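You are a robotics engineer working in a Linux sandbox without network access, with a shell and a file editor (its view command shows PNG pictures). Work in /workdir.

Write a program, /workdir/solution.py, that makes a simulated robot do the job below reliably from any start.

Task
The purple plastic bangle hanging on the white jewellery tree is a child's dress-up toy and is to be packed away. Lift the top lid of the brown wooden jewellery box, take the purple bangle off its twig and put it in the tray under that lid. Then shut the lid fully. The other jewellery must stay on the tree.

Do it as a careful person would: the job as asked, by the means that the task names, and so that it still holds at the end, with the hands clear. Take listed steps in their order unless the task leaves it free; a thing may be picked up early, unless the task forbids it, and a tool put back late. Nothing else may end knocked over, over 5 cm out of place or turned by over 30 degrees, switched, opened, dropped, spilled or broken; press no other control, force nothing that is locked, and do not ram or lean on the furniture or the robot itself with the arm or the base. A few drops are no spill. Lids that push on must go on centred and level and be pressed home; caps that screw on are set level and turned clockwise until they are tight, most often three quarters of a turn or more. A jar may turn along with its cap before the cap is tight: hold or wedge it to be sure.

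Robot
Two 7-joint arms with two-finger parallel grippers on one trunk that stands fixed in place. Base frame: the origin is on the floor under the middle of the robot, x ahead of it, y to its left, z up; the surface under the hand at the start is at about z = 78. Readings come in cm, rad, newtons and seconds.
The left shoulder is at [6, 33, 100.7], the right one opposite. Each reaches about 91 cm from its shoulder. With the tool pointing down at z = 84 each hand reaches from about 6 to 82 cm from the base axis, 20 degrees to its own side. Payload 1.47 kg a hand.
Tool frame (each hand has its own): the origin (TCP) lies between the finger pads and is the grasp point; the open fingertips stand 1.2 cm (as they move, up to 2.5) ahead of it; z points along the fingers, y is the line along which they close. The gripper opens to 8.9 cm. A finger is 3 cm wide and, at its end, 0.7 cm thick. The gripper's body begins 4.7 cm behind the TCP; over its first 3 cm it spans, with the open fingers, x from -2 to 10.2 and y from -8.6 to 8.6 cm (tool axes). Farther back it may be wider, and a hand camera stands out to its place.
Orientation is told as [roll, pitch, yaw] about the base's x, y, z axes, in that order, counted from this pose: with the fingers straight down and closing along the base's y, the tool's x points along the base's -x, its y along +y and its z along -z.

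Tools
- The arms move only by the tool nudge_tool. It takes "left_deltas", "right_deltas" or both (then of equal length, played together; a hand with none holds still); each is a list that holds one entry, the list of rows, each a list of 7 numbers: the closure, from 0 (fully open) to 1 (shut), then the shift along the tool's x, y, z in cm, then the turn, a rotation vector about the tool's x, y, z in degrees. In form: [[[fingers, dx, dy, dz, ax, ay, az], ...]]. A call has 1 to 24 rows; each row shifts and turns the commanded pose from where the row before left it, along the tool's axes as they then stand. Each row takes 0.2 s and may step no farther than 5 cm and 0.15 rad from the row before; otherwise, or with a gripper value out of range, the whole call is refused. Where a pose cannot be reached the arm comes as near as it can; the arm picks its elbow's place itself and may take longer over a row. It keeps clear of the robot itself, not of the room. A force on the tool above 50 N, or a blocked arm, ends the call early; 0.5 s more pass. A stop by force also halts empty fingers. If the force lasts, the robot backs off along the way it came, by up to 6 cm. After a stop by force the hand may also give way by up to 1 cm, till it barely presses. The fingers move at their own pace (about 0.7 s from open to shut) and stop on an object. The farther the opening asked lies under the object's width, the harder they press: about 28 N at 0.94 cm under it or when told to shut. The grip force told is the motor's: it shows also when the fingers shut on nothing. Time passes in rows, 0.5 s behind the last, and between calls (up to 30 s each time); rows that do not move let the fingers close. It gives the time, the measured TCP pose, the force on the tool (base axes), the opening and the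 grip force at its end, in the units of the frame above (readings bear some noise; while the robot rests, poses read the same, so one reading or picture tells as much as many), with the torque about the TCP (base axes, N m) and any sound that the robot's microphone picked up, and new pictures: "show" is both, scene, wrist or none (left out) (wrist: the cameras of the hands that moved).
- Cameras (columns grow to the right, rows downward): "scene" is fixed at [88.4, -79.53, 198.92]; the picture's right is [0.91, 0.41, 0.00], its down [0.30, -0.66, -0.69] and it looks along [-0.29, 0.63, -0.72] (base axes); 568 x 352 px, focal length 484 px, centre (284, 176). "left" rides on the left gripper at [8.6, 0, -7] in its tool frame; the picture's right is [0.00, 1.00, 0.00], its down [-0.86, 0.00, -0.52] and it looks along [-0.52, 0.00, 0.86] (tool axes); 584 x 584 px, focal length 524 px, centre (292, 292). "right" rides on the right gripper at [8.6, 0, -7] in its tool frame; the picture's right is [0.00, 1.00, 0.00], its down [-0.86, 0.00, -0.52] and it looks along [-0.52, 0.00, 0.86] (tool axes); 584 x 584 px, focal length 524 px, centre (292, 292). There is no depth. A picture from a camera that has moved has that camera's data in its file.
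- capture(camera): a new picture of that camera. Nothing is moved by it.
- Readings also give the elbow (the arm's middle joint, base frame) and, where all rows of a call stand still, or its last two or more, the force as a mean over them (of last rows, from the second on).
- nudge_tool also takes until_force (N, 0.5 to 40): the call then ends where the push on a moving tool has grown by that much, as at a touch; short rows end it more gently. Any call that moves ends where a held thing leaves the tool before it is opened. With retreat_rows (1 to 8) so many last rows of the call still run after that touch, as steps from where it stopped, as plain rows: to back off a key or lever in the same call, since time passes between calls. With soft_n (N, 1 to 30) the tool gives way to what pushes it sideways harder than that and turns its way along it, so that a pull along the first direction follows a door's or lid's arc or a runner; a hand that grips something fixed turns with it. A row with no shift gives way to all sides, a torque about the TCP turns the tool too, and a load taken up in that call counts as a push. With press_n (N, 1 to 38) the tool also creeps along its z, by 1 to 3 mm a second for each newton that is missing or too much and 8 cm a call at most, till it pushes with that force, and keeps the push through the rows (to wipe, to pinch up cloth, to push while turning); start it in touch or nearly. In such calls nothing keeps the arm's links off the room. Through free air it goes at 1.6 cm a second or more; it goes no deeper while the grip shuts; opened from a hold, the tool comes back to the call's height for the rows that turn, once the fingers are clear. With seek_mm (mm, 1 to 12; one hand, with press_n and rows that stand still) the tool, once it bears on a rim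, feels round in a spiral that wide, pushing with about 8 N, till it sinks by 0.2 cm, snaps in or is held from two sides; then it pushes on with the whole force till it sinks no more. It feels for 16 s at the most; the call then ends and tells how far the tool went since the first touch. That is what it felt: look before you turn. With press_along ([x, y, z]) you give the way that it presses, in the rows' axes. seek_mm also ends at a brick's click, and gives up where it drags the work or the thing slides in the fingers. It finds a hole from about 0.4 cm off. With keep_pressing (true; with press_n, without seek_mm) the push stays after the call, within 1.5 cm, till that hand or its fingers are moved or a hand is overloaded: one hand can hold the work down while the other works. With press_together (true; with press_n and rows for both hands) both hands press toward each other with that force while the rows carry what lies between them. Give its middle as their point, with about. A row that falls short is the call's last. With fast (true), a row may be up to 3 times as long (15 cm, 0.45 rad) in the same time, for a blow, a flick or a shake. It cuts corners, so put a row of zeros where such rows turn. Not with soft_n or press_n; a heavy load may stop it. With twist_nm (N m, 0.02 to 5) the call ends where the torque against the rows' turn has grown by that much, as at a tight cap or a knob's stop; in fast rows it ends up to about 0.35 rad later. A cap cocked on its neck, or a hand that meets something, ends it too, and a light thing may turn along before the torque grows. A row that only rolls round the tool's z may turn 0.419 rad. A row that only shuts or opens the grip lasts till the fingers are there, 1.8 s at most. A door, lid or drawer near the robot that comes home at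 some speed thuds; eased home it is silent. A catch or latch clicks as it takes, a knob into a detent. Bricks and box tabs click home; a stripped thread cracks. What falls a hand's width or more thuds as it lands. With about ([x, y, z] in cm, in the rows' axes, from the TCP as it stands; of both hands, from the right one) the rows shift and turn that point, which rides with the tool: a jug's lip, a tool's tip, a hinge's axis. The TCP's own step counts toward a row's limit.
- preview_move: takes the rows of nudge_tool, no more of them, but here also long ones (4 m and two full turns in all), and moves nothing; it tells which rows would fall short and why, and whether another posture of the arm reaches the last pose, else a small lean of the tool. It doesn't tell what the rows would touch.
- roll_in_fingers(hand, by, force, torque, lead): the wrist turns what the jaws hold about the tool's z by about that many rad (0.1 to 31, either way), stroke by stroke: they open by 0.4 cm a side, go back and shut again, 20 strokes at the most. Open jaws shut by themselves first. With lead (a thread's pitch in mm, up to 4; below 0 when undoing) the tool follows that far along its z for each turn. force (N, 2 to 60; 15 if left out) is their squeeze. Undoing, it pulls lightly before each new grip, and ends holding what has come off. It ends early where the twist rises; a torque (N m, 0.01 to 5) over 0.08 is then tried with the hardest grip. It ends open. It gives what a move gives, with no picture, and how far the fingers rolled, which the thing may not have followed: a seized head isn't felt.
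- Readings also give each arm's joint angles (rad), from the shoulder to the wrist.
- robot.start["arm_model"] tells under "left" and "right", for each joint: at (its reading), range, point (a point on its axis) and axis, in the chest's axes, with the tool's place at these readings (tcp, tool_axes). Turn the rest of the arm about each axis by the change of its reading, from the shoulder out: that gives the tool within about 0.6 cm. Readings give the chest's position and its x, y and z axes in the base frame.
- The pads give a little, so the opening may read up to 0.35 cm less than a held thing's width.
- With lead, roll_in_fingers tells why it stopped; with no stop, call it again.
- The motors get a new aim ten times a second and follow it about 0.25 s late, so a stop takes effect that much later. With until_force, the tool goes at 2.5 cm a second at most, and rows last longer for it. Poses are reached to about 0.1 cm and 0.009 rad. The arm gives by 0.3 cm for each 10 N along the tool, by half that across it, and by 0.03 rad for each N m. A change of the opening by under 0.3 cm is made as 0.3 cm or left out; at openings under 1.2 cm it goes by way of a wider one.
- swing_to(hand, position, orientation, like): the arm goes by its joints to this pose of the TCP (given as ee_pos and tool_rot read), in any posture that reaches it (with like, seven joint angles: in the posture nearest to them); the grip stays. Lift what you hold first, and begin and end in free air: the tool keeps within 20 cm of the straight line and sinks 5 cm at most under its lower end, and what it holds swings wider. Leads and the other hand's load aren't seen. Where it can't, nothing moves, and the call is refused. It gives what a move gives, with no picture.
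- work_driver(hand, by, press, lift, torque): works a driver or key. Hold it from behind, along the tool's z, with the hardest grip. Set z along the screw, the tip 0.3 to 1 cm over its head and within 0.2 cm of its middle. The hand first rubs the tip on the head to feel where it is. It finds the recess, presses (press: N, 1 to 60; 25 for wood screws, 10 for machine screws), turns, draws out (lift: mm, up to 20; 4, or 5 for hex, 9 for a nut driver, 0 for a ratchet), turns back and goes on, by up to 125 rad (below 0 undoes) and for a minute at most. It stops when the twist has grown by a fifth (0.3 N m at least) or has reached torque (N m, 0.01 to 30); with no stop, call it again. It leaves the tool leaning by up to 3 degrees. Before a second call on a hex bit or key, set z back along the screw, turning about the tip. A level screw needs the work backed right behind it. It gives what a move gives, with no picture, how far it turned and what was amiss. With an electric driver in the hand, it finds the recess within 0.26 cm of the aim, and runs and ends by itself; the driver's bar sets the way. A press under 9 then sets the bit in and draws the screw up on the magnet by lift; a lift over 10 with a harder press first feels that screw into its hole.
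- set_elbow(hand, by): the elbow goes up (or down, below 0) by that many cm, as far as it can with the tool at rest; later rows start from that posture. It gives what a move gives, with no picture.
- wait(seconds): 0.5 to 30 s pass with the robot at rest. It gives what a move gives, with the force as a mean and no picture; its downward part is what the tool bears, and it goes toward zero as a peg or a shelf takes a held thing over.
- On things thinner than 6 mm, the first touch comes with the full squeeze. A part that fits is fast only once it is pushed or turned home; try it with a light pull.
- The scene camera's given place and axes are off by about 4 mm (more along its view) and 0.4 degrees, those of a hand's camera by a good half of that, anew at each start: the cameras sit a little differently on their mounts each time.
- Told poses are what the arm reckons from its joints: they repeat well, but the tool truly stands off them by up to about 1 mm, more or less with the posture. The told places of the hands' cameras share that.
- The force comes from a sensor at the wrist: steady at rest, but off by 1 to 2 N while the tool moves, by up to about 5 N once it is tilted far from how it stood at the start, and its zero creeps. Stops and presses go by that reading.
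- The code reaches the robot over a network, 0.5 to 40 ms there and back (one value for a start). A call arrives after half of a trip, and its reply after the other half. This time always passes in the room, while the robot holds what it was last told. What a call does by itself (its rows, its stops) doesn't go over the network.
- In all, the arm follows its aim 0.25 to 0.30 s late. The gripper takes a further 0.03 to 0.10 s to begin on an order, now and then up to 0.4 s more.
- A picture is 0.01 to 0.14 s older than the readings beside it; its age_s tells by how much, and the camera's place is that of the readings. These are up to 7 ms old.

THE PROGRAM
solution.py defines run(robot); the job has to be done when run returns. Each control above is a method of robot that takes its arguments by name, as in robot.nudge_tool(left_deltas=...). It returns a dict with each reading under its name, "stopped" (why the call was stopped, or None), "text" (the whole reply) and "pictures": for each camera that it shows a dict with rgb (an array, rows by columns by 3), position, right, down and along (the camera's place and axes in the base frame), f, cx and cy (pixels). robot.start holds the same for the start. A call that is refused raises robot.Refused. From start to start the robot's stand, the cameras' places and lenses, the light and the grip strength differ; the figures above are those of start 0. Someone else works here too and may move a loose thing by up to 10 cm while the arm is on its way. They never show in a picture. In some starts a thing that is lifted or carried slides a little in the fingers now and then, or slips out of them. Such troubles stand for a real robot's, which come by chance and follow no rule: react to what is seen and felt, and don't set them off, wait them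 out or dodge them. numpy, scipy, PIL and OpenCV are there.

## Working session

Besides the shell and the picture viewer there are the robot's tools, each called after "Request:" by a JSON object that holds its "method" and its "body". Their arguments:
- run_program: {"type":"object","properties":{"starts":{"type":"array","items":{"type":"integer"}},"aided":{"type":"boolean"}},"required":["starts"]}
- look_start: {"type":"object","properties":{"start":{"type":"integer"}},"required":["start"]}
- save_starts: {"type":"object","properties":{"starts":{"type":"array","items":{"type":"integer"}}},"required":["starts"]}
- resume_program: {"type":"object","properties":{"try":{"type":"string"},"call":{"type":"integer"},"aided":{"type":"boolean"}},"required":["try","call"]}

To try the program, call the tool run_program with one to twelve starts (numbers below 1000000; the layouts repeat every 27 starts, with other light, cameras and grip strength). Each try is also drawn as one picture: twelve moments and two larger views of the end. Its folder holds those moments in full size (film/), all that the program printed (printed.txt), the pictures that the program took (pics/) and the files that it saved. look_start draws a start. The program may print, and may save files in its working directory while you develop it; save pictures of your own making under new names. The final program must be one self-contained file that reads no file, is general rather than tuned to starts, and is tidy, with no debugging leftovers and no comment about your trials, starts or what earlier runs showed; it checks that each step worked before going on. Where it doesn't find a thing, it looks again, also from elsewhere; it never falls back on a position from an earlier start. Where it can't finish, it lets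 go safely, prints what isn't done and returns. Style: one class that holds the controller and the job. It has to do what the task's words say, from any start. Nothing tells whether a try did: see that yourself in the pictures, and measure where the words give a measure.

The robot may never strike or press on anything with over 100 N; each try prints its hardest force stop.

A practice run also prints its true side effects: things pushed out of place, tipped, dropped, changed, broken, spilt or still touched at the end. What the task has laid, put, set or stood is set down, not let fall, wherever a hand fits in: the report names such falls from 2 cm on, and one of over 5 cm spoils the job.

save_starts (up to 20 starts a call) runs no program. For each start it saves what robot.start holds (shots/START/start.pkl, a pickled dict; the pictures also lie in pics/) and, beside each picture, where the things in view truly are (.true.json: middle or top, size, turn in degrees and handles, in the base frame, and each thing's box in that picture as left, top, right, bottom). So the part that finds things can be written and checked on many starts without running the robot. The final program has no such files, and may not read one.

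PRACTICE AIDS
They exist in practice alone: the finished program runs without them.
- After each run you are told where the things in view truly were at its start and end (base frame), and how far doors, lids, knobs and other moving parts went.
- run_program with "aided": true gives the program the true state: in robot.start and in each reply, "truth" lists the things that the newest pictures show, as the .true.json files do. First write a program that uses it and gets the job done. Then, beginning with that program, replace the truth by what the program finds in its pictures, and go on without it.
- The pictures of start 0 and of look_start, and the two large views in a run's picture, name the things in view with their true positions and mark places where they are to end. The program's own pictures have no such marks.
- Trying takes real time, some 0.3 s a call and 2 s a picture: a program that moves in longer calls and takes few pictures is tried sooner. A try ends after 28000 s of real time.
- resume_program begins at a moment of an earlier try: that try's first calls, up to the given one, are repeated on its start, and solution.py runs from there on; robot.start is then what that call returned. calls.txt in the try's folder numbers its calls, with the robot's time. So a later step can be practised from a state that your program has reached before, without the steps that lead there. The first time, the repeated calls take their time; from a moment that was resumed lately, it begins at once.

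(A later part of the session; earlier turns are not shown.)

```bash
cd /workdir; wc -l dev/main.py; cat dev/final.py; sed -n 1,330p dev/main.py
```

```text
872 dev/main.py
import re
s=open('/workdir/dev/main.py').read()
s=s.replace('''
    def note(self, *what):
        pass
''','')
s=''.join(l for l in s.splitlines(True) if 'self.note(' not in l)
assert 'note' not in s
compile(s,'solution.py','exec'); open('/workdir/solution.py','w').write(s); print(len(s.splitlines()),'lines, widest',max(map(len,s.splitlines())))
"""Packs the purple bangle from the jewellery tree into the top tray of the jewellery box.

The right hand works the lid by its brass tab, the left hand carries the bangle.
Lengths are in cm and angles in degrees.

A hand pose is (x, y, z, azimuth, tilt), the jaws closing along a level line: azimuth is the
side on which the hand's camera sits, tilt lifts the fingers from straight down toward that side.
A box pose is (x, y, table height, yaw, lid angle).
"""
import itertools

import cv2
import numpy as np
from scipy.optimize import least_squares
from scipy.spatial.transform import Rotation

LEFT, RIGHT = "left", "right"
UP = np.array([0.0, 0.0, 1.0])
TABLE = 78.0

# The gripper, in its tool frame.
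WIDEST = 8.88
CAMERA = np.array([8.57, 0.0, -6.98])
CAMERA_AXES = np.array([[0.0, 1.0, 0.0], [-0.856, 0.0, -0.517], [-0.517, 0.0, 0.856]])
SIGHT = np.array([-0.40, 0.0, 0.92])  # a line of sight that passes above the fingers
HAND_PARTS = (((-1.5, 4.4, -2.0), (1.5, 5.4, 1.5)), ((-1.5, -5.4, -2.0), (1.5, -4.4, 1.5)),
              ((-2.0, -7.5, -4.7), (2.0, 7.5, -2.5)), ((-2.0, -8.6, -8.0), (2.0, 8.6, -4.7)),
              ((2.0, -5.0, -12.0), (11.0, 5.0, -4.7)), ((-6.5, -6.0, -28.0), (6.5, 6.0, -8.0)))
HAND_POINTS = np.array([point for part in HAND_PARTS for point in itertools.product(
    *[np.linspace(low, high, int((high - low) / 1.3) + 2) for low, high in zip(*part)])])

# The box's parts as (low corner, high corner): x runs from the tab to the hinge, z from the table.
BODY = ((-7.5, -12.0, 0.0), (7.5, 12.0, 12.4))
TRAY = ((-6.7, -11.2, 9.4), (6.7, 11.2, 12.4))
LID = ((-7.5, -12.0, 12.4), (7.5, 12.0, 13.4))
TAB = ((-9.12, -1.55, 12.65), (-7.5, 1.55, 13.08))
HINGE = np.array([7.6, 0.0, 12.4])
TAB_GRIP = np.array([-8.6, 0.0, 12.9])
TAB_WIDTH = 3.2
LID_OPEN = 98.0
TILT_SHUT, TILT_OPEN = 58.0, 10.0  # of the hand on the tab: it turns half as far as the lid does

# The bangle: its width in the fingers, half its height, and its three outer and two inner rims (radius, height).
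BANGLE_WIDTH, BANGLE_BAND = 7.13, 0.6
BANGLE_RIMS = np.array([(3.60, 0.0), (3.54, 0.58), (3.54, -0.58), (3.40, 0.58), (3.40, -0.58)])


def unit(v):
    return v / np.linalg.norm(v, axis=-1, keepdims=True)


def turn(axis, angle):
    return Rotation.from_euler(axis, angle, degrees=True).as_matrix()


def bearing(v):
    return np.degrees(np.arctan2(v[1], v[0]))


def wrap(angle):
    return (angle + 180.0) % 360.0 - 180.0


def tool_axes(azimuth, tilt):
    return turn("z", azimuth) @ turn("y", -tilt) @ np.diag([1.0, -1.0, -1.0])


def shifted(pose, back=0.0, up=0.0):
    """The hand pose drawn back along its fingers and raised."""
    return np.r_[pose[:3] - back * tool_axes(*pose[3:])[:, 2] + up * UP, pose[3:]]


def view_pose(target, azimuth, tilt, distance):
    """The hand pose from which its camera sees the target at that distance."""
    return np.r_[target - tool_axes(azimuth, tilt) @ (CAMERA + distance * SIGHT), azimuth, tilt]


def fingertip_lead(gap):
    """How far the fingertips stand ahead of the TCP; they swing on links 5.5 cm long."""
    return np.sqrt(5.5 ** 2 - (gap / 2 - 0.89) ** 2) - 3.0


def hand_points(pose):
    """Points that fill the gripper, its camera and the wrist."""
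    return pose[:3] + HAND_POINTS @ tool_axes(*pose[3:]).T


def level_tilt(axis):
    """For a ring held with that axis (tool frame): the usable tilt that levels it best, and what is left."""
    tilt = (np.degrees(np.arctan2(axis[0], -axis[2])) + 60) % 180 - 60
    return np.clip(tilt, 0, 55), abs(tilt - np.clip(tilt, 0, 55))


def box_to_base(points, box):
    return np.asarray(points) @ turn("z", box[3]).T + box[:3]


def base_to_box(points, box):
    return (points - box[:3]) @ turn("z", box[3])


def with_lid(points, angle):
    return HINGE + (points - HINGE) @ turn("y", angle).T


def cuboid_edges(low, high):
    corners = np.array(list(itertools.product(*zip(low, high))))
    return np.array([(corners[i], corners[i | b]) for i in range(8) for b in (1, 2, 4) if not i & b])


def cuboid_distance(points, low, high):
    outside = np.maximum(np.subtract(low, points), np.subtract(points, high))
    return np.linalg.norm(np.maximum(outside, 0), axis=-1) + np.minimum(outside.max(-1), 0)


def cuboid_crossing(eye, points, low, high):
    """Where the lines from the eye (0) to the points (1) enter and leave a cuboid."""
    way = np.where(np.abs(points - eye) < 1e-9, 1e-9, points - eye)
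    a, b = (low - eye) / way, (high - eye) / way
    return np.minimum(a, b).max(-1), np.maximum(a, b).min(-1)


def circle(count):
    angles = np.linspace(0, 2 * np.pi, count, endpoint=False)
    return np.column_stack([np.cos(angles), np.sin(angles), np.zeros(count)])


def project(picture, points):
    way = points - picture["position"]
    scale = picture["f"] / np.maximum(way @ picture["along"], 1e-3)
    return np.stack([picture["cx"] - 0.5 + scale * (way @ picture["right"]),
                     picture["cy"] - 0.5 + scale * (way @ picture["down"])], -1)


def rays(picture, pixels):
    across = (np.asarray(pixels) + 0.5 - (picture["cx"], picture["cy"])) / picture["f"]
    return unit(picture["along"] + across @ np.array([picture["right"], picture["down"]]))


class BanglePacker:
    """The controller and the job. A step that goes wrong raises RuntimeError and is tried anew."""

    def __init__(self, robot):
        self.robot = robot
        self.reading = robot.start
        self.opening = {LEFT: WIDEST, RIGHT: WIDEST}
        self.mount = {LEFT: None, RIGHT: None}
        self.box = None
        self.twig = None  # the hand pose that took the bangle off the tree
        self.grip = None  # the held bangle's centre and axis in the tool frame
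        self.on_tab = False

    # ------------------------------------------------------------------ the job

    def run(self):
        self.find_box_at_start()
        steps = (("open the lid", self.open_lid),
                 ("put the bangle in the tray", self.pack_bangle),
                 ("shut the lid", self.shut_lid))
        for index, (name, step) in enumerate(steps):
            if not self.attempt(name, step, tries=5):
                self.attempt("let go", self.let_go, tries=2)
                print("Not done: " + "; ".join(name for name, _ in steps[index:]) + ".")
                return
        print("Done: the bangle lies in the tray and the lid is shut.")

    def attempt(self, name, step, tries):
        for _ in range(tries):
            try:
                step()
                return True
            except (RuntimeError, self.robot.Refused) as trouble:
                print(f"Trying to {name}: {trouble}")
        return False

    def open_lid(self):
        """Leaves the lid standing open and the right hand parked where it sees into the tray."""
        self.find_box()
        if not self.lid_stands_open():
            self.grip_tab()
            self.swing_lid(LID_OPEN - 1.5)
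            self.release_tab()
            self.find_box()
        if not self.lid_stands_open():
            raise RuntimeError("the lid does not stand open")

    def pack_bangle(self):
        if not self.holds_bangle():
            centre, axis = self.find_bangle()
            if self.in_tray(centre, axis):
                return
            if self.hangs(centre):
                self.take_off_twig(centre, axis)
            else:
                self.pick_up(centre, axis)
        self.lay_in_tray()
        self.rest_left()
        self.open_lid()
        seen = self.see_bangle(RIGHT)
        if seen is None or not self.in_tray(*seen):
            raise RuntimeError("the bangle is not seen lying in the tray")

    def shut_lid(self):
        self.find_box()
        if not self.lid_is_shut():
            self.grip_tab()
            self.ease_lid_home()
            self.release_tab()
            if not self.see_box(reach=2.0, swing=4.0) or not self.lid_is_shut():
                raise RuntimeError("the lid is not seen to be shut")
            self.raise_right()

    def let_go(self):
        """Sets down what is held and takes both hands clear."""
        if self.holds_bangle():
            self.rest_left()
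            self.set_down([np.r_[self.pose(LEFT)[:2], self.box[2]]])
        self.rest_left()
        self.raise_right()

    # ------------------------------------------------------------------ the lid

    def lid_stands_open(self):
        return self.box[4] > LID_OPEN - 5

    def lid_is_shut(self):
        return self.box[4] < 1.2

    def tab_pose(self, angle):
        """The grip on the tab's side edges, with the lid at that angle."""
        point = box_to_base(with_lid(TAB_GRIP, angle), self.box)
        pose = np.r_[point, self.box[3], TILT_SHUT + (TILT_OPEN - TILT_SHUT) * angle / LID_OPEN]
        return shifted(pose, back=fingertip_lead(TAB_WIDTH) - 0.5)

    def grip_tab(self):
        self.rest_left()
        for _ in range(4):
            aimed = self.tab_pose(self.box[4])
            self.move(RIGHT, [shifted(aimed, back=6.5)], gap=TAB_WIDTH + 1.8)
            if not self.see_box(reach=2.0, swing=4.0):
                raise RuntimeError("the tab is not where it was seen")
            pose = self.tab_pose(self.box[4])
            if np.linalg.norm(pose[:3] - aimed[:3]) < 0.8:
                break
        else:
            raise RuntimeError("the box does not stay in place")
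        self.move(RIGHT, [shifted(pose, back=2.5)], step=2.0)
        self.on_tab = True
        if not self.move(RIGHT, [pose], step=0.4, touch=6.0):
            raise RuntimeError("the fingers met something short of the tab")
        self.set_gap(RIGHT, TAB_WIDTH - 1.0)
        self.check_tab()

    def check_tab(self):
        if abs(self.gap(RIGHT) - TAB_WIDTH) > 0.45:
            raise RuntimeError("the tab is not in the fingers")

    def lid_arc(self, angle, step):
        count = int(abs(angle - self.box[4]) / step) + 2
        return [self.tab_pose(a) for a in np.linspace(self.box[4], angle, count)[1:]]

    def swing_lid(self, angle):
        """Takes the gripped lid to that angle, in stages, feeling for a jam or a lost grip."""
        stages = int(abs(angle - self.box[4]) / 35) + 2
        for stage in np.linspace(self.box[4], angle, stages)[1:]:
            if not self.move(RIGHT, self.lid_arc(stage, 3.0), touch=18.0):
                self.box[4] = np.interp(self.pose(RIGHT)[4], (TILT_OPEN, TILT_SHUT), (LID_OPEN, 0.0))
                raise RuntimeError("the lid resists")
            self.box[4] = stage
            self.check_tab()

    def ease_lid_home(self):
        self.swing_lid(min(self.box[4], 3.0))
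        self.move(RIGHT, self.lid_arc(-2.0, 0.3), touch=6.0)
        self.box[4] = 0.0

    def release_tab(self):
        self.set_gap(RIGHT, TAB_WIDTH + 1.8)
        self.move(RIGHT, [shifted(self.pose(RIGHT), back=6.5)], step=2.0)
        self.on_tab = False

    def raise_right(self):
        """Frees the right hand and takes it up to where it clears even the open lid."""
        if self.on_tab:
            if abs(self.gap(RIGHT) - TAB_WIDTH) < 0.45 and self.box[4] < 90:
                self.attempt("lower the lid", self.ease_lid_home, tries=1)
            self.release_tab()
        pose = self.pose(RIGHT)
        if pose[2] < TABLE + 35:
            self.move(RIGHT, [np.r_[pose[:2], TABLE + 35, pose[3], min(pose[4], 40.0)]])

    # ------------------------------------------------------------------ finding the box

    def find_box_at_start(self):
        for hand in (RIGHT, LEFT):
            picture = self.picture(hand, self.robot.start["pictures"].get(hand))
            if self.box is None:
                self.box = self.search_box(picture, hand)

    def find_box(self):
        """Takes the right hand to where it sees the box well, and reads the box's pose from there."""
        self.raise_right()
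        for _ in range(3):
            if self.box is None:
                self.scan_for_box()
            view = self.box_view()
            if not self.lid_stands_open():
                self.rest_left()
            self.move(RIGHT, [view], gap=WIDEST)
            if not self.see_box(reach=12.0, swing=20.0):
                self.scan_for_box()
            elif np.abs(self.box_view() - view).max() < 4:
                return
        raise RuntimeError("the box is not seen clearly")

    def box_view(self):
        """A shut box is viewed from above, an open one from its right, out of the left hand's way."""
        if self.lid_stands_open():
            return view_pose(box_to_base((2.0, 0.0, 18.0), self.box), self.box[3] - 105, -28.0, 42.0)
        return view_pose(box_to_base((0.0, 0.0, 13.0), self.box), self.box[3], 35.0, 37.0)

    def scan_for_box(self):
        self.rest_left()
        for x, y in ((46, -14), (46, 0), (46, -30), (58, -14)):
            self.move(RIGHT, [view_pose(np.array([x, y, TABLE + 13]), 0.0, 42.0, 44.0)], gap=WIDEST)
            box = self.search_box(self.picture(RIGHT), RIGHT)
            if box is not None:
                self.box = box
                return
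        raise RuntimeError("the jewellery box is not to be seen")
```

```bash
cd /workdir; sed -n 330,620p dev/main.py
```

```text
        raise RuntimeError("the jewellery box is not to be seen")

    def see_box(self, reach, swing):
        """Corrects the box pose from a new picture of the right hand; tells whether the box was there."""
        picture = self.picture(RIGHT)
        ends = sorted((0.0, LID_OPEN), key=lambda end: abs(end - self.box[4]))
        for lid, far, turned in [(self.box[4], 2.0, 4.0)] + [(end, reach, swing) for end in ends]:
            box = self.locate_box(picture, RIGHT, np.r_[self.box[:4], lid], far, turned, 0.02)
            if box is not None:
                self.box = box
                return True
        return False

    def search_box(self, picture, hand):
        """Looks for the box anywhere in the picture."""
        ray = rays(picture, (picture["cx"], 0.8 * picture["cy"]))
        middle = picture["position"] + ray * (TABLE + 13 - picture["position"][2]) / ray[2]
        for lid in (0.0, LID_OPEN):
            box = self.locate_box(picture, hand, np.r_[middle[:2], TABLE, 0.0, lid], 22.0, 40.0, 0.5)
            if box is not None:
                return box
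        return None

    def locate_box(self, picture, hand, guess, reach, swing, height_doubt):
        """Slides and turns the box's edges over the picture, then fits the best matches closely."""
        hidden = self.finger_shadow(picture, self.gap(hand))
        maps = self.edge_maps(picture, hidden, 5)
        edges, on_tab = self.box_edges(picture, guess, 40)
        if len(on_tab) < 10:
            return None
        step = 5 * np.linalg.norm(edges(guess).mean((0, 1)) - picture["position"]) / picture["f"]
        line = np.arange(-reach, reach + step, step)
        shifts = np.array(list(itertools.product(line, line, [0.0])))
        matches = []
        for yaw in np.arange(-swing, swing + 1e-6, 5.5 * step):
            box = guess + (0, 0, 0, yaw, 0)
            scores = self.edge_scores(picture, maps, edges(box), np.where(on_tab, 2.0, 1.0), shifts)
            matches.append((scores.max(), box + np.r_[shifts[scores.argmax()], 0, 0]))
        best, best_share = None, 0.0
        doubt = np.array([1.0, 1.0, height_doubt, 6.0, 0.05 if height_doubt > 0.1 else 2.0])
        for _, box in sorted(matches, key=lambda match: -match[0])[:3]:
            edges, on_tab = self.box_edges(picture, box, 22)
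            if len(on_tab) < 25:
                continue
            box, found, visible = self.fit_edges(picture, edges, box, doubt, hidden)
            share = found.sum() / max(visible.sum(), 1)
            tab_seen = (found & on_tab).sum() >= 2 or (box[4] > 45 and (visible & on_tab).sum() < 4)
            if found.sum() >= 25 and tab_seen and share > best_share and self.colours_agree(picture, box, hidden):
                best, best_share = box, share
        self.note("box", best, best_share)
        return best if best_share > 0.62 else None

    def colours_agree(self, picture, box, hidden):
        """Whether the tray's floor shows its grey lining, and brown wood where the lid covers it."""
        floor = np.array(list(itertools.product(np.linspace(-6, 6, 9), np.linspace(-10, 10, 15), [TRAY[0][2]])))
        eye = base_to_box(picture["position"], box)
        enter, leave = cuboid_crossing(with_lid(eye, -box[4]), with_lid(floor, -box[4]), *LID)
        covered = (enter < leave) & (enter < 1)
        behind_wall = cuboid_crossing(eye, floor, *TRAY)[0] > cuboid_crossing(eye, floor, *BODY)[0] + 1e-4
        pixels = np.round(project(picture, box_to_base(floor, box))).astype(int)
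        column, row = np.clip(pixels, 0, np.array(hidden.shape[::-1]) - 1).T
        telling = (pixels[:, 0] == column) & (pixels[:, 1] == row) & ~hidden[row, column] & (covered | ~behind_wall)
        red, _, blue = self.tones(picture)[row, column].T
        self.note("colours", telling.sum(), ((red - blue > 0.22) == covered)[telling].mean())
        return ((red - blue > 0.22) == covered)[telling].sum() > 0.6 * telling.sum()

    def box_edges(self, picture, box, length):
        """The pieces of the box's edges that the camera can see, as a function of the box pose."""
        lid = np.vstack([cuboid_edges(*LID), cuboid_edges(*TAB)])
        if box[4] < 6:
            lid = lid[(lid[:, :, 2] > HINGE[2]).all(1)]
        rim = [edge for edge in cuboid_edges(*BODY) if (edge[:, 2] > 0).all()]
        pieces = np.vstack([lid, rim, cuboid_edges(*TRAY)])
        on_lid = np.arange(len(pieces)) < len(lid)

        def placed(pose):
            return box_to_base(np.where(on_lid[:, None, None], with_lid(pieces, pose[4]), pieces), pose)

        on_tab = on_lid & (np.abs(pieces[:, 0, 1]) < 2)
        index, pieces = self.cut_edges(pieces, project(picture, placed(box)), length)
        on_lid, on_tab = on_lid[index], on_tab[index]
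        eye, middles = base_to_box(picture["position"], box), base_to_box(placed(box).mean(1), box)
        visible = np.linalg.norm(np.diff(project(picture, placed(box)), axis=1)[:, 0], axis=1) > 6
        for part in (LID, TAB):
            enter, leave = cuboid_crossing(with_lid(eye, -box[4]), with_lid(middles, -box[4]), *part)
            visible &= (leave < enter + 1e-4) | (enter > 0.999)
        enter, leave = cuboid_crossing(eye, middles, *BODY)
        tray_enter, tray_leave = cuboid_crossing(eye, middles, *TRAY)
        through_tray = (tray_enter < enter + 1e-4) & (tray_leave > 0.999)
        visible &= (leave < enter + 1e-4) | (enter > 0.999) | through_tray
        pieces, on_lid = pieces[visible], on_lid[visible]
        return placed, on_tab[visible]

    # ------------------------------------------------------------------ the bangle

    def holds_bangle(self):
        return self.opening[LEFT] < BANGLE_WIDTH and self.gap(LEFT) > BANGLE_WIDTH - 0.55

    def check_bangle(self):
        if not self.holds_bangle():
            raise RuntimeError("the bangle is not in the fingers")

    def in_tray(self, centre, axis):
        x, y, z = base_to_box(centre, self.box)
        return abs(x) < 4.2 and abs(y) < 8.7 and abs(z - TRAY[0][2] - BANGLE_BAND) < 1.0 and abs(axis[2]) > 0.96

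    def hangs(self, centre):
        x, y, z = base_to_box(centre, self.box)
        return z > 20 or (z > 8 and (abs(x) > 12 or abs(y) > 16))

    def find_bangle(self):
        """Looks toward the tree, and then over the table, till the bangle is seen."""
        self.rest_left()
        self.set_gap(LEFT, WIDEST)
        tree = [(50, 28, 112, -20, 92), (48, 34, 112, 15, 92), (48, 20, 116, -45, 92), (50, 28, 118, -20, 110)]
        table = [(40, 24, 114, -20, 35), (50, 24, 114, -20, 62), (40, 4, 116, -25, 38), (48, 8, 117, -30, 66),
                 (42, 44, 114, 20, 50), (34, 34, 114, -60, 15)]
        if self.twig is not None:
            seen = self.see_bangle(RIGHT)
            if seen is not None:
                return seen
        for view in tree + table if self.twig is None else table[:2] + tree[:1] + table[2:] + tree[1:]:
            self.move(LEFT, [view])
            seen = self.see_bangle(LEFT)
            if seen is not None:
                return seen
        raise RuntimeError("the purple bangle is not to be seen")

    def take_off_twig(self, centre, axis):
        """Grips the ring across its width, lifts it clear of the twig and draws it off along it."""
        def grip_pose():
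            inward = axis * np.sign(axis @ (centre - self.shoulder(LEFT)))
            return shifted(np.r_[centre, bearing(inward), 90.0], back=0.8)

        pose = self.pose(LEFT)
        self.move(LEFT, [np.r_[pose[:2], max(pose[2], 112), grip_pose()[3], 80.0]])
        for back in (15.0, 7.0, 7.0, 7.0):
            aimed = centre
            self.move(LEFT, [shifted(grip_pose(), back=back)], step=3.0)
            seen = self.see_bangle(LEFT)
            if seen is None or not self.hangs(seen[0]):
                raise RuntimeError("the bangle does not hang where it was seen")
            centre, axis = seen
            if back < 10 and np.linalg.norm(centre - aimed) < 0.6:
                break
        else:
            raise RuntimeError("the bangle does not hang still")
        pose = grip_pose()
        self.twig = pose
        if not self.move(LEFT, [pose], step=0.5, touch=4.0):
            raise RuntimeError("the fingers met something short of the bangle")
        self.close_on_bangle(centre, axis)
        way_off = [shifted(pose, back=0.6, up=1.5), shifted(pose, back=2.0, up=2.3), shifted(pose, back=6.0, up=2.3)]
        if not self.move(LEFT, way_off, step=0.5, touch=4.0):
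            self.check_bangle()
            self.move(LEFT, [way_off[0], shifted(pose, up=0.2)], step=0.5)
            self.set_gap(LEFT, WIDEST)
            raise RuntimeError("the bangle caught on the tree")
        self.move(LEFT, [shifted(pose, back=14.0, up=1.0)], step=2.5)
        self.check_bangle()

    def pick_up(self, centre, axis):
        """Takes a fallen bangle across its width, with the fingertips just above what it lies on."""
        def grip_pose(azimuth, tilt):
            at = (-max(1.4 * np.sin(np.radians(tilt)) - 0.3, 0), 0, fingertip_lead(BANGLE_WIDTH) - 0.45)
            return np.r_[centre - tool_axes(azimuth, tilt) @ at, azimuth, tilt]

        def drawback(azimuth, tilt):
            held = axis @ tool_axes(azimuth, tilt)
            return 60 * max(abs(held[1]) - 0.12, 0) + (tilt + level_tilt(held)[1]) / 10 + abs(wrap(azimuth + 90)) / 90

        for _ in range(4):
            aimed = centre
            choices = [(grip_pose(*way), shifted(grip_pose(*way), back=8.0), drawback(*way))
                       for way in itertools.product(range(-180, 180, 10), (0, 15, 30, 45, 60))]
            pose, entry = self.choose(choices)
            self.travel(entry)
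            seen = self.see_bangle(LEFT)
            if seen is None or self.hangs(seen[0]):
                raise RuntimeError("the bangle does not lie where it was seen")
            centre, axis = seen
            if np.linalg.norm(centre - aimed) < 0.7 and abs(axis @ tool_axes(*pose[3:])[:, 1]) < 0.35:
                break
        else:
            raise RuntimeError("the bangle does not lie still")
        pose = grip_pose(*pose[3:])
        self.move(LEFT, [shifted(pose, up=3.0)], step=2.0)
        self.move(LEFT, [shifted(pose, up=-1.2)], step=0.25, touch=3.0)
        if self.pose(LEFT)[2] > pose[2] + 0.3:
            raise RuntimeError("the fingers met something short of the bangle")
        advance = (fingertip_lead(BANGLE_WIDTH) - fingertip_lead(WIDEST)) * np.cos(np.radians(pose[4]))
        self.move(LEFT, [shifted(self.pose(LEFT), up=advance)])
        self.close_on_bangle(centre, axis)
        self.move(LEFT, [shifted(pose, up=3.0), entry], step=1.5)
        self.check_bangle()

    def close_on_bangle(self, centre, axis):
        self.set_gap(LEFT, BANGLE_WIDTH - 1.1)
        self.check_bangle()
        self.grip = self.in_tool(centre, axis)

    def in_tool(self, centre, axis):
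        return (centre - self.pose(LEFT)[:3]) @ self.axes(LEFT), axis @ self.axes(LEFT)

    def choose(self, choices):
        """Of (pose, entry pose, drawback) for the left hand, the best one that has room and is in reach."""
        best, best_cost = None, np.inf
        for pose, entry, cost in sorted(choices, key=lambda choice: choice[2]):
            cost += 5 * max(self.overreach(LEFT, pose), self.overreach(LEFT, entry))
            if cost < best_cost and abs(wrap(pose[3] - bearing(pose[:3] - self.shoulder(LEFT)))) < 155:
                room = min(self.room_round(hand_points(way)) for way in (pose, shifted(pose, up=4.0), entry))
                cost += 10 * max(1.5 - room, 0)
                if room > 0.3 and cost < best_cost:
                    best, best_cost = (pose, entry), cost
        if best is None:
            raise RuntimeError("the hand has no room there")
        return best

    def room_round(self, points):
        """The least distance of the points from the box's walls, its lid and the tree's side."""
        local = base_to_box(points, self.box)
        hollow = cuboid_distance(local, (*TRAY[0][:2], 0.0), (*TRAY[1][:2], 100.0))
        room = min(np.maximum(cuboid_distance(local, *BODY), -hollow)[local[:, 2] > 0].min(initial=99),
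                   cuboid_distance(with_lid(local, -self.box[4]), *LID).min())
        if self.twig is not None:
            before_tree = (self.twig[:3] - points) @ tool_axes(*self.twig[3:])[:, 2]
            room = min(room, before_tree[points[:, 2] > TABLE + 9].min(initial=99))
        return room

    def lay_in_tray(self):
        """Brings the bangle beside the box, makes sure how the box stands, and sets it down inside."""
        for _ in range(3):
            beside = np.r_[box_to_base((-2.0, 25.0, 21.0), self.box), -140.0, 0.0]
            self.travel(beside)
            self.check_bangle()
            aimed = self.box[:2]
            self.open_lid()
            if np.linalg.norm(self.box[:2] - aimed) < 2:
                return self.set_down([box_to_base((-0.8, y, TRAY[0][2]), self.box) for y in range(6)])
        raise RuntimeError("the box does not stay in place")

    def set_down(self, spots):
        """Lowers the held bangle onto the first handy spot till the hand feels it, lets go and rises."""
        seen = self.see_bangle(LEFT)
        if seen is not None and np.linalg.norm(self.in_tool(*seen)[0]) < 4:
            self.grip = self.in_tool(*seen)
        offset, axis = self.grip
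        tilt, slant = level_tilt(axis)
        down = -tool_axes(0.0, tilt)[2]
        lowest = max(down @ (-1.3, 0, fingertip_lead(BANGLE_WIDTH)),
                     down @ offset + BANGLE_BAND + BANGLE_WIDTH / 2 * np.sin(np.radians(slant)))
        choices = []
        for (rank, spot), twist in itertools.product(enumerate(spots), range(-180, 180, 15)):
            azimuth = self.box[3] + 180 + twist
            pose = np.r_[(spot - tool_axes(azimuth, tilt) @ offset)[:2], spot[2] + lowest, azimuth, tilt]
            choices.append((pose, shifted(pose, up=9.0), rank / 5 + abs(twist) / 90))
        pose, entry = self.choose(choices)
        self.travel(entry)
        self.move(LEFT, [shifted(pose, up=5.5)], step=2.5)
        self.move(LEFT, [shifted(pose, up=1.2)], step=0.5, touch=8.0)
        self.check_bangle()
        self.move(LEFT, [shifted(pose, up=-0.9)], step=0.15, touch=3.0)
        if not -0.8 < self.pose(LEFT)[2] - pose[2] < 1.5:
            self.move(LEFT, [entry], step=2.5)
            raise RuntimeError("the hand did not feel the surface at its height")
        self.set_gap(LEFT, BANGLE_WIDTH + 1.3)
        self.move(LEFT, [shifted(pose, up=2.5)], step=0.8)
        self.move(LEFT, [entry], step=2.5)

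    def travel(self, goal):
        """Takes the left hand to the goal by the first of a few ways that clears box and tree."""
        start, goal = self.pose(LEFT), goal.copy()
        start[3], goal[3] = self.unwound(LEFT, start), self.unwound(LEFT, goal)
        side = np.r_[box_to_base((-4.0, 32.0, 25.0), self.box), goal[3:]]

        def lifted(pose, height):
            return np.r_[pose[:2], max(pose[2], TABLE + height), pose[3:]]

        def room(way):
            poses = np.vstack([np.linspace(a, b, 10) for a, b in zip([start] + way, way)])
            return min(3.0, *(self.room_round(hand_points(pose)) for pose in poses))

        ways = [[goal], [np.r_[start[:3], goal[3:]], goal], [side, goal],
                [lifted(start, 22), side, lifted(goal, 22), goal], [lifted(start, 36), lifted(goal, 36), goal]]
        rooms = np.array([room(way) for way in ways])
        self.move(LEFT, ways[np.argmax(rooms > rooms.max() - 0.3)], step=3.5)

    def rest_left(self):
        """Takes the left hand back from the tree or up from the table, out of the right hand's way."""
        pose = self.pose(LEFT)
        if self.opening[LEFT] < BANGLE_WIDTH and not self.holds_bangle():
```

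```bash
cd /workdir; sed -n 620,880p dev/main.py
```

```text
        if self.opening[LEFT] < BANGLE_WIDTH and not self.holds_bangle():
            self.set_gap(LEFT, WIDEST)
        if self.twig is not None and np.linalg.norm(pose[:3] - self.twig[:3]) < 10:
            self.move(LEFT, [shifted(pose, back=12.0)], step=2.0)
        elif pose[2] < TABLE + 17:
            self.move(LEFT, [shifted(pose, up=4.0), shifted(pose, back=5.0, up=4.0)], step=2.0)
        rest = np.array([42.0, 27.0, 112.0, -110.0, 0.0])
        if self.box is None:
            self.move(LEFT, [rest])
        elif np.abs(self.pose(LEFT) - rest).max() > 2:
            self.travel(rest)

    def see_bangle(self, hand):
        """The bangle's centre and axis from a new picture, or None."""
        return self.locate_bangle(self.picture(hand))

    def locate_bangle(self, picture):
        colour = cv2.GaussianBlur(picture["rgb"].astype(np.float32), (0, 0), 1.0)
        purple = (np.minimum(colour[..., 0], colour[..., 2]) - colour[..., 1]) / (colour.max(2) + 25)
        _, labels, stats, _ = cv2.connectedComponentsWithStats(cv2.dilate(np.uint8(purple > 0.06), np.ones((9, 9))))
        best, best_match = None, 0.0
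        for label in 1 + np.argsort(-stats[1:, cv2.CC_STAT_AREA])[:4]:
            blob = labels == label
            mask = blob & (purple > max(0.05, 0.45 * np.percentile(purple[blob & (purple > 0.06)], 80)))
            if max(stats[label, 2:4]) < 45 or mask.sum() < 80:
                continue
            # From afar both slants look alike; then the ring more likely lies flat.
            fits = [self.fit_ring(picture, mask, side) for side in (1, -1)]
            _, centre, axis, match = min(fits, key=lambda fit: fit[0] * (1 - 0.4 * fit[2][2] ** 4))
            if match > best_match and centre[2] > TABLE - 4:
                best, best_match = (centre, axis), match
        self.note("ring", best, best_match)
        return best if best_match > 0.4 else None

    @staticmethod
    def fit_ring(picture, mask, side):
        """Fits the bangle's outline to purple pixels, starting from a slant to the one or the other side.

        Gives the misfit, the centre, the axis and how much of ring and pixels agree (0 to 1).
        """
        outline = mask & (cv2.erode(np.uint8(mask), np.ones((3, 3))) == 0)
        body, outline = [np.argwhere(m)[np.linspace(0, m.sum() - 1, 300).astype(int), ::-1] for m in (mask, outline)]
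        middle, sides, angle = cv2.minAreaRect(np.float32(body))
        size, ray = max(sides), rays(picture, middle)
        long_way = unit(rays(picture, middle + turn("z", angle)[:2, int(sides[0] < sides[1])]) - ray)
        slant = side * (np.degrees(np.arccos(min(sides) / size)) + 10)
        frame = np.column_stack([long_way, np.cross(ray, long_way), ray]) @ turn("x", slant)
        rims = BANGLE_RIMS[:, :1, None] * circle(72) + BANGLE_RIMS[:, 1:, None] * UP
        ways = circle(120)[:, :2].T

        def axes_of(x):
            return frame @ turn("xy", x[3:5])

        def rim_pixels(x):
            return project(picture, x[:3] + rims @ axes_of(x).T)

        def outside(x, pixels):
            """How far pixels lie outside the ring's image: beyond its outer rims or within both inner ones."""
            extents, pixels = (rim_pixels(x) @ ways).max(1), pixels @ ways
            return np.maximum((pixels - extents[:3].max(0)).max(1), (extents[3:].min(0) - pixels).min(1)) - x[5]

        x = np.r_[picture["position"] + ray * BANGLE_WIDTH * picture["f"] / size / (ray @ picture["along"]), 0, 0, -1]
        for slack in (size / 15, size / 80):
            fit = least_squares(outside, x, args=(outline,), loss="cauchy", f_scale=slack, max_nfev=25,
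                                x_scale=[1, 1, 1, 10, 10, 3], bounds=([-np.inf] * 5 + [-3], [np.inf] * 5 + [1]))
            x = fit.x
        line = np.float32(rim_pixels(x).mean(0))[None]
        covered = cv2.remap(cv2.dilate(np.float32(mask), np.ones((3, 3))), line, None, cv2.INTER_NEAREST).mean()
        match = covered * np.mean(outside(x, body) < 2.5) * np.mean(np.abs(fit.fun) < 1.5 + size / 100)
        return fit.cost, x[:3], axes_of(x)[:, 2], match

    # ------------------------------------------------------------------ pictures and edges

    def picture(self, hand, picture=None):
        """A picture of a hand's camera, its place corrected for how it sits on its mount."""
        picture = dict(picture or self.robot.capture(camera=hand)["pictures"][hand])
        axes = np.array([picture["right"], picture["down"], picture["along"]]).T @ CAMERA_AXES
        if self.mount[hand] is None and self.gap(hand) > WIDEST - 0.2:
            self.mount[hand] = self.mount_offset(picture, axes)
        if self.mount[hand] is not None:
            picture["position"] = picture["position"] + axes @ self.mount[hand]
        return picture

    def mount_offset(self, picture, axes):
        """How far the camera sits off its told place, from where it sees the open fingers."""
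        y = WIDEST / 2
        edges = np.array([[(-1.1, y, 1.15), (1.0, y, 1.15)], [(-1.42, y, 0.8), (-1.42, y, -0.9)],
                          [(1.58, y + 0.7, 0.8), (1.58, y + 0.7, 0.2)], [(1.58, y + 0.2, 1.0), (1.58, y + 0.6, 1.0)]])
        edges = picture["position"] + (np.vstack([edges, edges * (1, -1, 1)]) - CAMERA) @ axes.T
        _, pieces = self.cut_edges(edges, project(picture, edges), 12)
        line = np.arange(-0.77, 0.78, 0.07)
        offsets = np.array(list(itertools.product(line, line, line)))
        nothing = np.zeros(picture["rgb"].shape[:2], bool)
        scores = self.edge_scores(picture, self.edge_maps(picture, nothing, 3), pieces,
                                  np.ones(len(pieces)), -offsets @ axes.T)
        offset, found, visible = self.fit_edges(picture, lambda offset: pieces - axes @ offset,
                                                offsets[scores.argmax()], np.full(3, 0.5), nothing)
        self.note("mount", offset, found.sum() / visible.sum())
        return offset if found.sum() > 0.7 * visible.sum() else None

    @staticmethod
    def finger_shadow(picture, gap):
        """The pixels that the fingers may hide."""
        row, column = np.indices(picture["rgb"].shape[:2])
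        below = row - picture["cy"]
        free = (gap / 2 - 0.4) * picture["f"] / 13.5 - 0.1 * np.maximum(below - 190, 0)
        return (below > 0.08 * picture["f"]) & (np.abs(column - picture["cx"]) > free)

    @staticmethod
    def tones(picture):
        return cv2.GaussianBlur(np.log(picture["rgb"].astype(np.float32) + 15), (0, 0), 0.8)

    @staticmethod
    def cut_edges(edges, pixels, length):
        """Cuts edges into pieces about that many pixels long; gives each piece's edge and the pieces."""
        counts = np.clip(np.round(np.linalg.norm(pixels[:, 1] - pixels[:, 0], axis=1) / length), 1, 30).astype(int)
        index = np.repeat(np.arange(len(edges)), counts)
        spans = np.vstack([(np.arange(count)[:, None] + (0.1, 0.9)) / count for count in counts])
        return index, edges[index, :1] + spans[..., None] * np.diff(edges[index], axis=1)

    def edge_maps(self, picture, hidden, slack):
        """For twelve directions, how much of an edge runs that way near each pixel."""
        tones = self.tones(picture)
        along_x, along_y = [cv2.Sobel(tones, cv2.CV_32F, *order, scale=0.25) for order in ((1, 0), (0, 1))]
        maps = []
        for angle in np.arange(12) * np.pi / 12:
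            way = np.float32([np.cos(angle), np.sin(angle)])
            stroke = np.zeros((11, 11), np.float32)
            cv2.line(stroke, *[tuple(np.round(5 + end * way).astype(int).tolist()) for end in (-5, 5)], 1)
            edge = cv2.filter2D(along_y * way[0] - along_x * way[1], -1, stroke / stroke.sum())
            edge = np.linalg.norm(edge, axis=2)
            edge = cv2.blur(cv2.dilate(edge / (edge + 0.06), np.ones((slack, slack))), (3, 3))
            edge -= 0.6 * cv2.blur(edge, (61, 61))
            edge[hidden] = edge.mean()
            maps.append(np.pad(edge, 1, constant_values=edge.mean()))
        return np.array(maps)

    @staticmethod
    def edge_scores(picture, maps, pieces, weights, shifts):
        """How well the edge pieces match the picture when they are moved by each of the shifts."""
        way = np.diff(project(picture, pieces), axis=1)[:, 0]
        direction = np.round(np.arctan2(way[:, 1], way[:, 0]) * 12 / np.pi).astype(int) % 12
        axes = np.array([picture["right"], picture["down"], picture["along"]]).T
        points = np.float32((pieces.mean(1) - picture["position"]) @ axes) + np.float32(shifts @ axes)[:, None]
        scale = np.float32(picture["f"]) / np.maximum(points[..., 2], 1)
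        column = np.clip(points[..., 0] * scale + picture["cx"] + 1, 0, maps.shape[2] - 1).astype(np.int32)
        row = np.clip(points[..., 1] * scale + picture["cy"] + 1, 0, maps.shape[1] - 1).astype(np.int32)
        return maps[direction, row, column] @ weights / weights.sum()

    def fit_edges(self, picture, model, guess, doubt, hidden):
        """Adjusts the guess till model(guess), a list of edge pieces, lies on the picture's edges.

        Gives the result, which pieces found their edge, and which were in view.
        """
        tones = self.tones(picture)
        limit = np.array(tones.shape[1::-1]) - 1
        x = guess
        for window in (6.0, 4.0, 2.5):
            ends = project(picture, model(x))
            middles, way = ends.mean(1), ends[:, 1] - ends[:, 0]
            normals = unit(way[:, ::-1] * (-1, 1))
            column, row = np.clip(middles, 0, limit).astype(int).T
            visible = ((ends > 2) & (ends < limit - 2)).all((1, 2)) & ~hidden[row, column]
            offsets = np.arange(-window - 1, window + 1.01, 0.5)
            samples = (middles[:, None, None] + offsets[:, None, None] * normals[:, None, None]
                       + np.linspace(-0.5, 0.5, 9)[:, None] * way[:, None, None])
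            profiles = cv2.remap(tones, np.float32(samples.reshape(len(ends), -1, 2)), None, cv2.INTER_LINEAR,
                                 borderMode=cv2.BORDER_REPLICATE).reshape(len(ends), -1, 9, 3).mean(2)
            slopes, offsets = np.linalg.norm(profiles[:, 4:] - profiles[:, :-4], axis=2), offsets[2:-2]
            peaks = np.argmax(slopes * np.exp(-0.5 * (offsets / window) ** 2), 1)
            inner = np.clip(peaks, 1, len(offsets) - 2)
            before, peak, after = [slopes[np.arange(len(ends)), inner + k] for k in (-1, 0, 1)]
            usable = visible & (peaks == inner) & (peak > 0.03)
            fine = np.clip(0.25 * (before - after) / np.minimum(before - 2 * peak + after, -1e-6), -0.5, 0.5)
            targets = middles + (offsets[inner] + fine)[:, None] * normals
            weights = usable * np.sqrt(np.minimum(peak / 0.15, 1))

            def errors(x):
                return np.sum((project(picture, model(x)).mean(1) - targets) * normals, 1)

            x = least_squares(lambda x: np.r_[weights * errors(x), (x - guess) / doubt], x, x_scale=doubt,
                              loss="cauchy", f_scale=window / 3, max_nfev=15).x
        return x, usable & (np.abs(errors(x)) < 1.5), visible

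    # ------------------------------------------------------------------ moving

    def gap(self, hand):
        return self.reading[hand + "_finger_gap"]

    def shoulder(self, hand):
        return np.add(self.robot.start["chest position"], self.robot.start["arm_model"][hand]["point"][0])

    def axes(self, hand):
        return Rotation.from_euler("xyz", self.reading[hand + "_tool_rot"]).as_matrix() @ np.diag([-1.0, 1.0, -1.0])

    def pose(self, hand):
        axes = self.axes(hand)
        return np.r_[self.reading[hand + "_ee_pos"], wrap(bearing(axes[:, 1]) + 90),
                     np.degrees(np.arctan2(axes[2, 0], -axes[2, 2]))]

    def overreach(self, hand, pose):
        """By how much the pose lies beyond the arm's easy reach."""
        wrist = shifted(pose, back=24.7)[:3] - self.shoulder(hand)
        bend = np.linalg.norm(np.cross(unit(wrist), tool_axes(*pose[3:])[:, 2]))
        return max(np.linalg.norm(wrist) - 7.6 * bend - 61.0, 0.0)

    def unwound(self, hand, pose):
        """The pose's azimuth, counted so that the wrist never rolls through the end of its range."""
        outward = bearing(pose[:3] - self.shoulder(hand))
        return outward + wrap(pose[3] - outward)

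    def move(self, hand, poses, step=4.0, gap=None, touch=None):
        """Goes through the poses, step cm a row. With touch (N), tells whether nothing was met."""
        if gap is not None:
            self.opening[hand] = gap
        closure = 1 - self.opening[hand] / WIDEST
        here, axes, rows = self.pose(hand), self.axes(hand), []
        here[3] = self.unwound(hand, here)
        for pose in poses:
            goal = np.r_[pose[:3], self.unwound(hand, np.asarray(pose)), pose[4]]
            count = int(max(np.linalg.norm(goal[:3] - here[:3]) / step, np.linalg.norm(goal[3:] - here[3:]) / 7)) + 1
            for there in np.linspace(here, goal, count + 1)[1:]:
                new_axes = tool_axes(*there[3:])
                twist = Rotation.from_matrix(axes.T @ new_axes).as_rotvec(degrees=True)
                parts = int(np.linalg.norm(twist) / 8.4) + 1
                for _ in range(parts):
                    rows.append(np.r_[closure, (there[:3] - here[:3]) @ axes / parts, twist / parts].tolist())
                    axes = axes @ Rotation.from_rotvec(twist / parts, degrees=True).as_matrix()
                here = there
        options = {} if touch is None else {"until_force": touch}
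        for first in range(0, len(rows), 24):
            self.reading = self.robot.nudge_tool(**{hand + "_deltas": [rows[first:first + 24]]}, **options)
            self.note("move", hand, here)
            if self.reading["stopped"]:
                if touch is not None:
                    return False
                raise RuntimeError(f"the {hand} hand was stopped: {self.reading['stopped']}")
        if np.linalg.norm(self.pose(hand)[:3] - here[:3]) > 1.5:
            raise RuntimeError(f"the {hand} hand does not reach {np.round(here[:3])}")
        return True

    def set_gap(self, hand, gap):
        self.opening[hand] = gap
        row = [1 - gap / WIDEST, 0, 0, 0, 0, 0, 0]
        self.reading = self.robot.nudge_tool(**{hand + "_deltas": [[row, row]]})
        self.note("grip", hand, gap)

    def note(self, *what):
        pass


def run(robot):
    BanglePacker(robot).run()
```

```bash
cd /workdir; cat dev/lg.py; cat dev/fault.py; cat dev/mkfault.py; cat dev/ed.py; cat dev/kin.py; ls runs | tail -30
```

```text
import sys,re
# usage: lg.py run_start [t0 t1] [regex]
f=sys.argv[1]; t0=float(sys.argv[2]) if len(sys.argv)>2 else 0; t1=float(sys.argv[3]) if len(sys.argv)>3 else 1e9; pat=sys.argv[4] if len(sys.argv)>4 else ''
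t=0
for l in open(f'/workdir/runs/{f}/log.txt'):
    try: t=float(l.split()[0])
    except: pass
    if not t0<=t<=t1 or ' colours ' in l or not re.search(pat,l): continue
    if 'q' not in sys.argv[5:]: l=re.sub(r' q \[[^\]]*\]','',l)
    l=re.sub(r'stopped in row (\d+) \(\w+ hand\): (.{0,22})[^|]*',r'STOP\1 \2 ',l)
    l=re.sub(r'array|np\.float64','',l); l=re.sub(r'(\.\d\d)\d+',r'\1',l); l=re.sub(r' +',' ',l); l=l.replace('[ ','[').replace(' ]',']')
    l=re.sub(r'\| lid (\S+) \[[^\]]*\]',r'|L\1',l)
    print(l.rstrip())

# ---- fault injection (development only)
_FAULTS = FAULT_TABLE
_orig_run = BanglePacker.run
def _run(self):
    key = tuple(np.round(self.robot.start["right_ee_pos"], 1))
    self.fault = _FAULTS.get(key)
    _log(0, "fault", key, self.fault)
    _orig_run(self)
BanglePacker.run = _run
_orig_lay = BanglePacker.lay_in_tray
def _lay(self):
    f = self.fault
    if f and f[0] == "drop":
        self.fault = None
        p = self.pose(LEFT)
        goal = np.array(f[1], float)
        if f[2] == "twig": goal = shifted(self.twig, back=goal[0], up=goal[1]); self.move(LEFT, [goal])
        elif f[2] == "box": goal[:3] = box_to_base(goal[:3], self.box); self.travel(goal)
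        else: self.travel(goal)
        self.set_gap(LEFT, WIDEST); self.opening[LEFT] = WIDEST
        self.reading = self.robot.wait(seconds=0.5)
        raise RuntimeError("INJECTED drop")
    _orig_lay(self)
BanglePacker.lay_in_tray = _lay
_orig_open = BanglePacker.open_lid
def _open(self):
    f = self.fault
    if f and f[0] == "drag":
        self.fault = None
        self.find_box(); self.grip_tab(); old = self.box.copy()
        self.box = old + np.array([f[1], f[2], 0, f[3], 0])
        self.move(RIGHT, [self.tab_pose(0.0)], step=0.5); self.release_tab(); self.raise_right()
        self.box = old
    _orig_open(self)
BanglePacker.open_lid = _open
_orig_check = BanglePacker.check_tab
def _check(self):
    f = self.fault
    if f and f[0] == "tab":
        self.n = getattr(self, "n", 0) + 1
        if self.n in f[1]: self.set_gap(RIGHT, 5.0)
    _orig_check(self)
BanglePacker.check_tab = _check
_orig_see = BanglePacker.locate_bangle
def _see(self, p):
    f = self.fault; r = _orig_see(self, p)
    if f and f[0] == "blind":
        self.n = getattr(self, "n", 0) + 1
        if self.n <= 10: return None
    return r
BanglePacker.locate_bangle = _see
_orig_search = BanglePacker.search_box
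def _search(self, p, h):
    f = self.fault; r = _orig_search(self, p, h)
    if f and f[0] == "blind":
        self.m = getattr(self, "m", 0) + 1
        if self.m <= 6: return None
    return r
BanglePacker.search_box = _search
_lay2 = BanglePacker.lay_in_tray
def _lay3(self):
    f = self.fault
    if f and f[0] == "giveup": raise RuntimeError("INJECTED")
    if f and f[0] == "stale": self.box = self.box + np.array([f[1], f[2], 0, 0, 0]); self.fault = None
    _lay2(self)
BanglePacker.lay_in_tray = _lay3
import sys,pickle,numpy as np
table=eval(sys.argv[1]); T={}
for s,f in table.items():
    st=pickle.load(open(f'/workdir/shots/{s}/start.pkl','rb')); T[tuple(float(v) for v in np.round(st['right_ee_pos'],1))]=f
src=open('/workdir/dev/main.py').read()+open('/workdir/dev/hook.py').read()+open('/workdir/dev/fault.py').read().replace('FAULT_TABLE',repr(T))
open('/workdir/solution.py','w').write(src); print(len(T))
class Ed:
    def __init__(s,p='/workdir/dev/main.py'): s.p=p; s.s=open(p).read()
    def rep(s,a,b):
        assert s.s.count(a)==1,(s.s.count(a),a)
        s.s=s.s.replace(a,b)
    def between(s,a,b,new):
        assert s.s.count(a)==1,(s.s.count(a),a)
        i=s.s.index(a); j=s.s.index(b,i); s.s=s.s[:i]+new+s.s[j:]
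    def save(s):
        compile(s.s,s.p,'exec'); open(s.p,'w').write(s.s)
        open('/workdir/solution.py','w').write(s.s+open('/workdir/dev/hook.py').read())
import numpy as np, pickle
from scipy.spatial.transform import Rotation as Rot
from scipy.optimize import least_squares
R0=np.diag([-1.,1,-1])
def rpy2R(r): return Rot.from_euler('xyz',r).as_matrix()@R0
def R2rpy(R): return Rot.from_matrix(R@R0).as_euler('xyz')
def frame(z,y):
    z=np.array(z,float); z/=np.linalg.norm(z); y=np.array(y,float); y-=z*(y@z); y/=np.linalg.norm(y)
    return np.column_stack([np.cross(y,z),y,z])
class Arm:
    def __init__(s,st,h):
        m=st['arm_model'][h]; s.at=np.array(m['at']); s.rng=np.array(m['range']); c=np.array(st['chest position'])
        s.p=np.array(m['point'])+c; s.a=np.array(m['axis']); s.a/=np.linalg.norm(s.a,axis=1)[:,None]
        s.tcp=np.array(m['tcp'])+c; s.R=np.array(m['tool_axes']).T
    def fk(s,q,full=False):
        R=np.eye(3); t=np.zeros(3); P=[];A=[]
        for i in range(7):
            P.append(R@s.p[i]+t); A.append(R@s.a[i])
            Ri=Rot.from_rotvec(s.a[i]*(q[i]-s.at[i])).as_matrix()
            t=t+R@(s.p[i]-Ri@s.p[i]); R=R@Ri
        if full: return R@s.tcp+t,R@s.R,np.array(P),np.array(A)
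        return R@s.tcp+t,R@s.R
    def ik(s,p,R,q0,it=60):
        q=np.array(q0,float)
        for _ in range(it):
            pp,RR,P,A=s.fk(q,True)
            e=np.r_[p-pp,20*Rot.from_matrix(R@RR.T).as_rotvec()]
            if np.linalg.norm(e)<1e-2: break
            J=np.vstack([np.cross(A,pp-P).T,20*A.T])
            dq=J.T@np.linalg.solve(J@J.T+1.0*np.eye(6),e)
            m=np.abs(dq).max()
            if m>0.3: dq*=0.3/m
            q=np.clip(q+dq,s.rng[:,0],s.rng[:,1])
        return q,np.linalg.norm(e)
def start(s): return pickle.load(open(f'/workdir/shots/{s}/start.pkl','rb'))
if __name__=='__main__':
    np.set_printoptions(precision=2,suppress=True,linewidth=160)
    st=start(0)
    for h in ('left','right'):
        a=Arm(st,h)
        for s in (1,2,4,7):
            t=start(s); p,R=a.fk(t[h+'_joint angles']); print(h,p,t[h+'_ee_pos'],t[h+'_joint angles'])
010_start23
010_start24
010_start25
010_start26
011_start1
011_start2
011_start24
011_start3
011_start4
011_start5
012_start27
012_start28
012_start29
012_start30
012_start31
012_start32
012_start33
012_start34
012_start35
012_start36
012_start37
012_start38
013_start1
013_start2
013_start3
013_start4
013_start5
013_start6
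013_start7
013_start8
```

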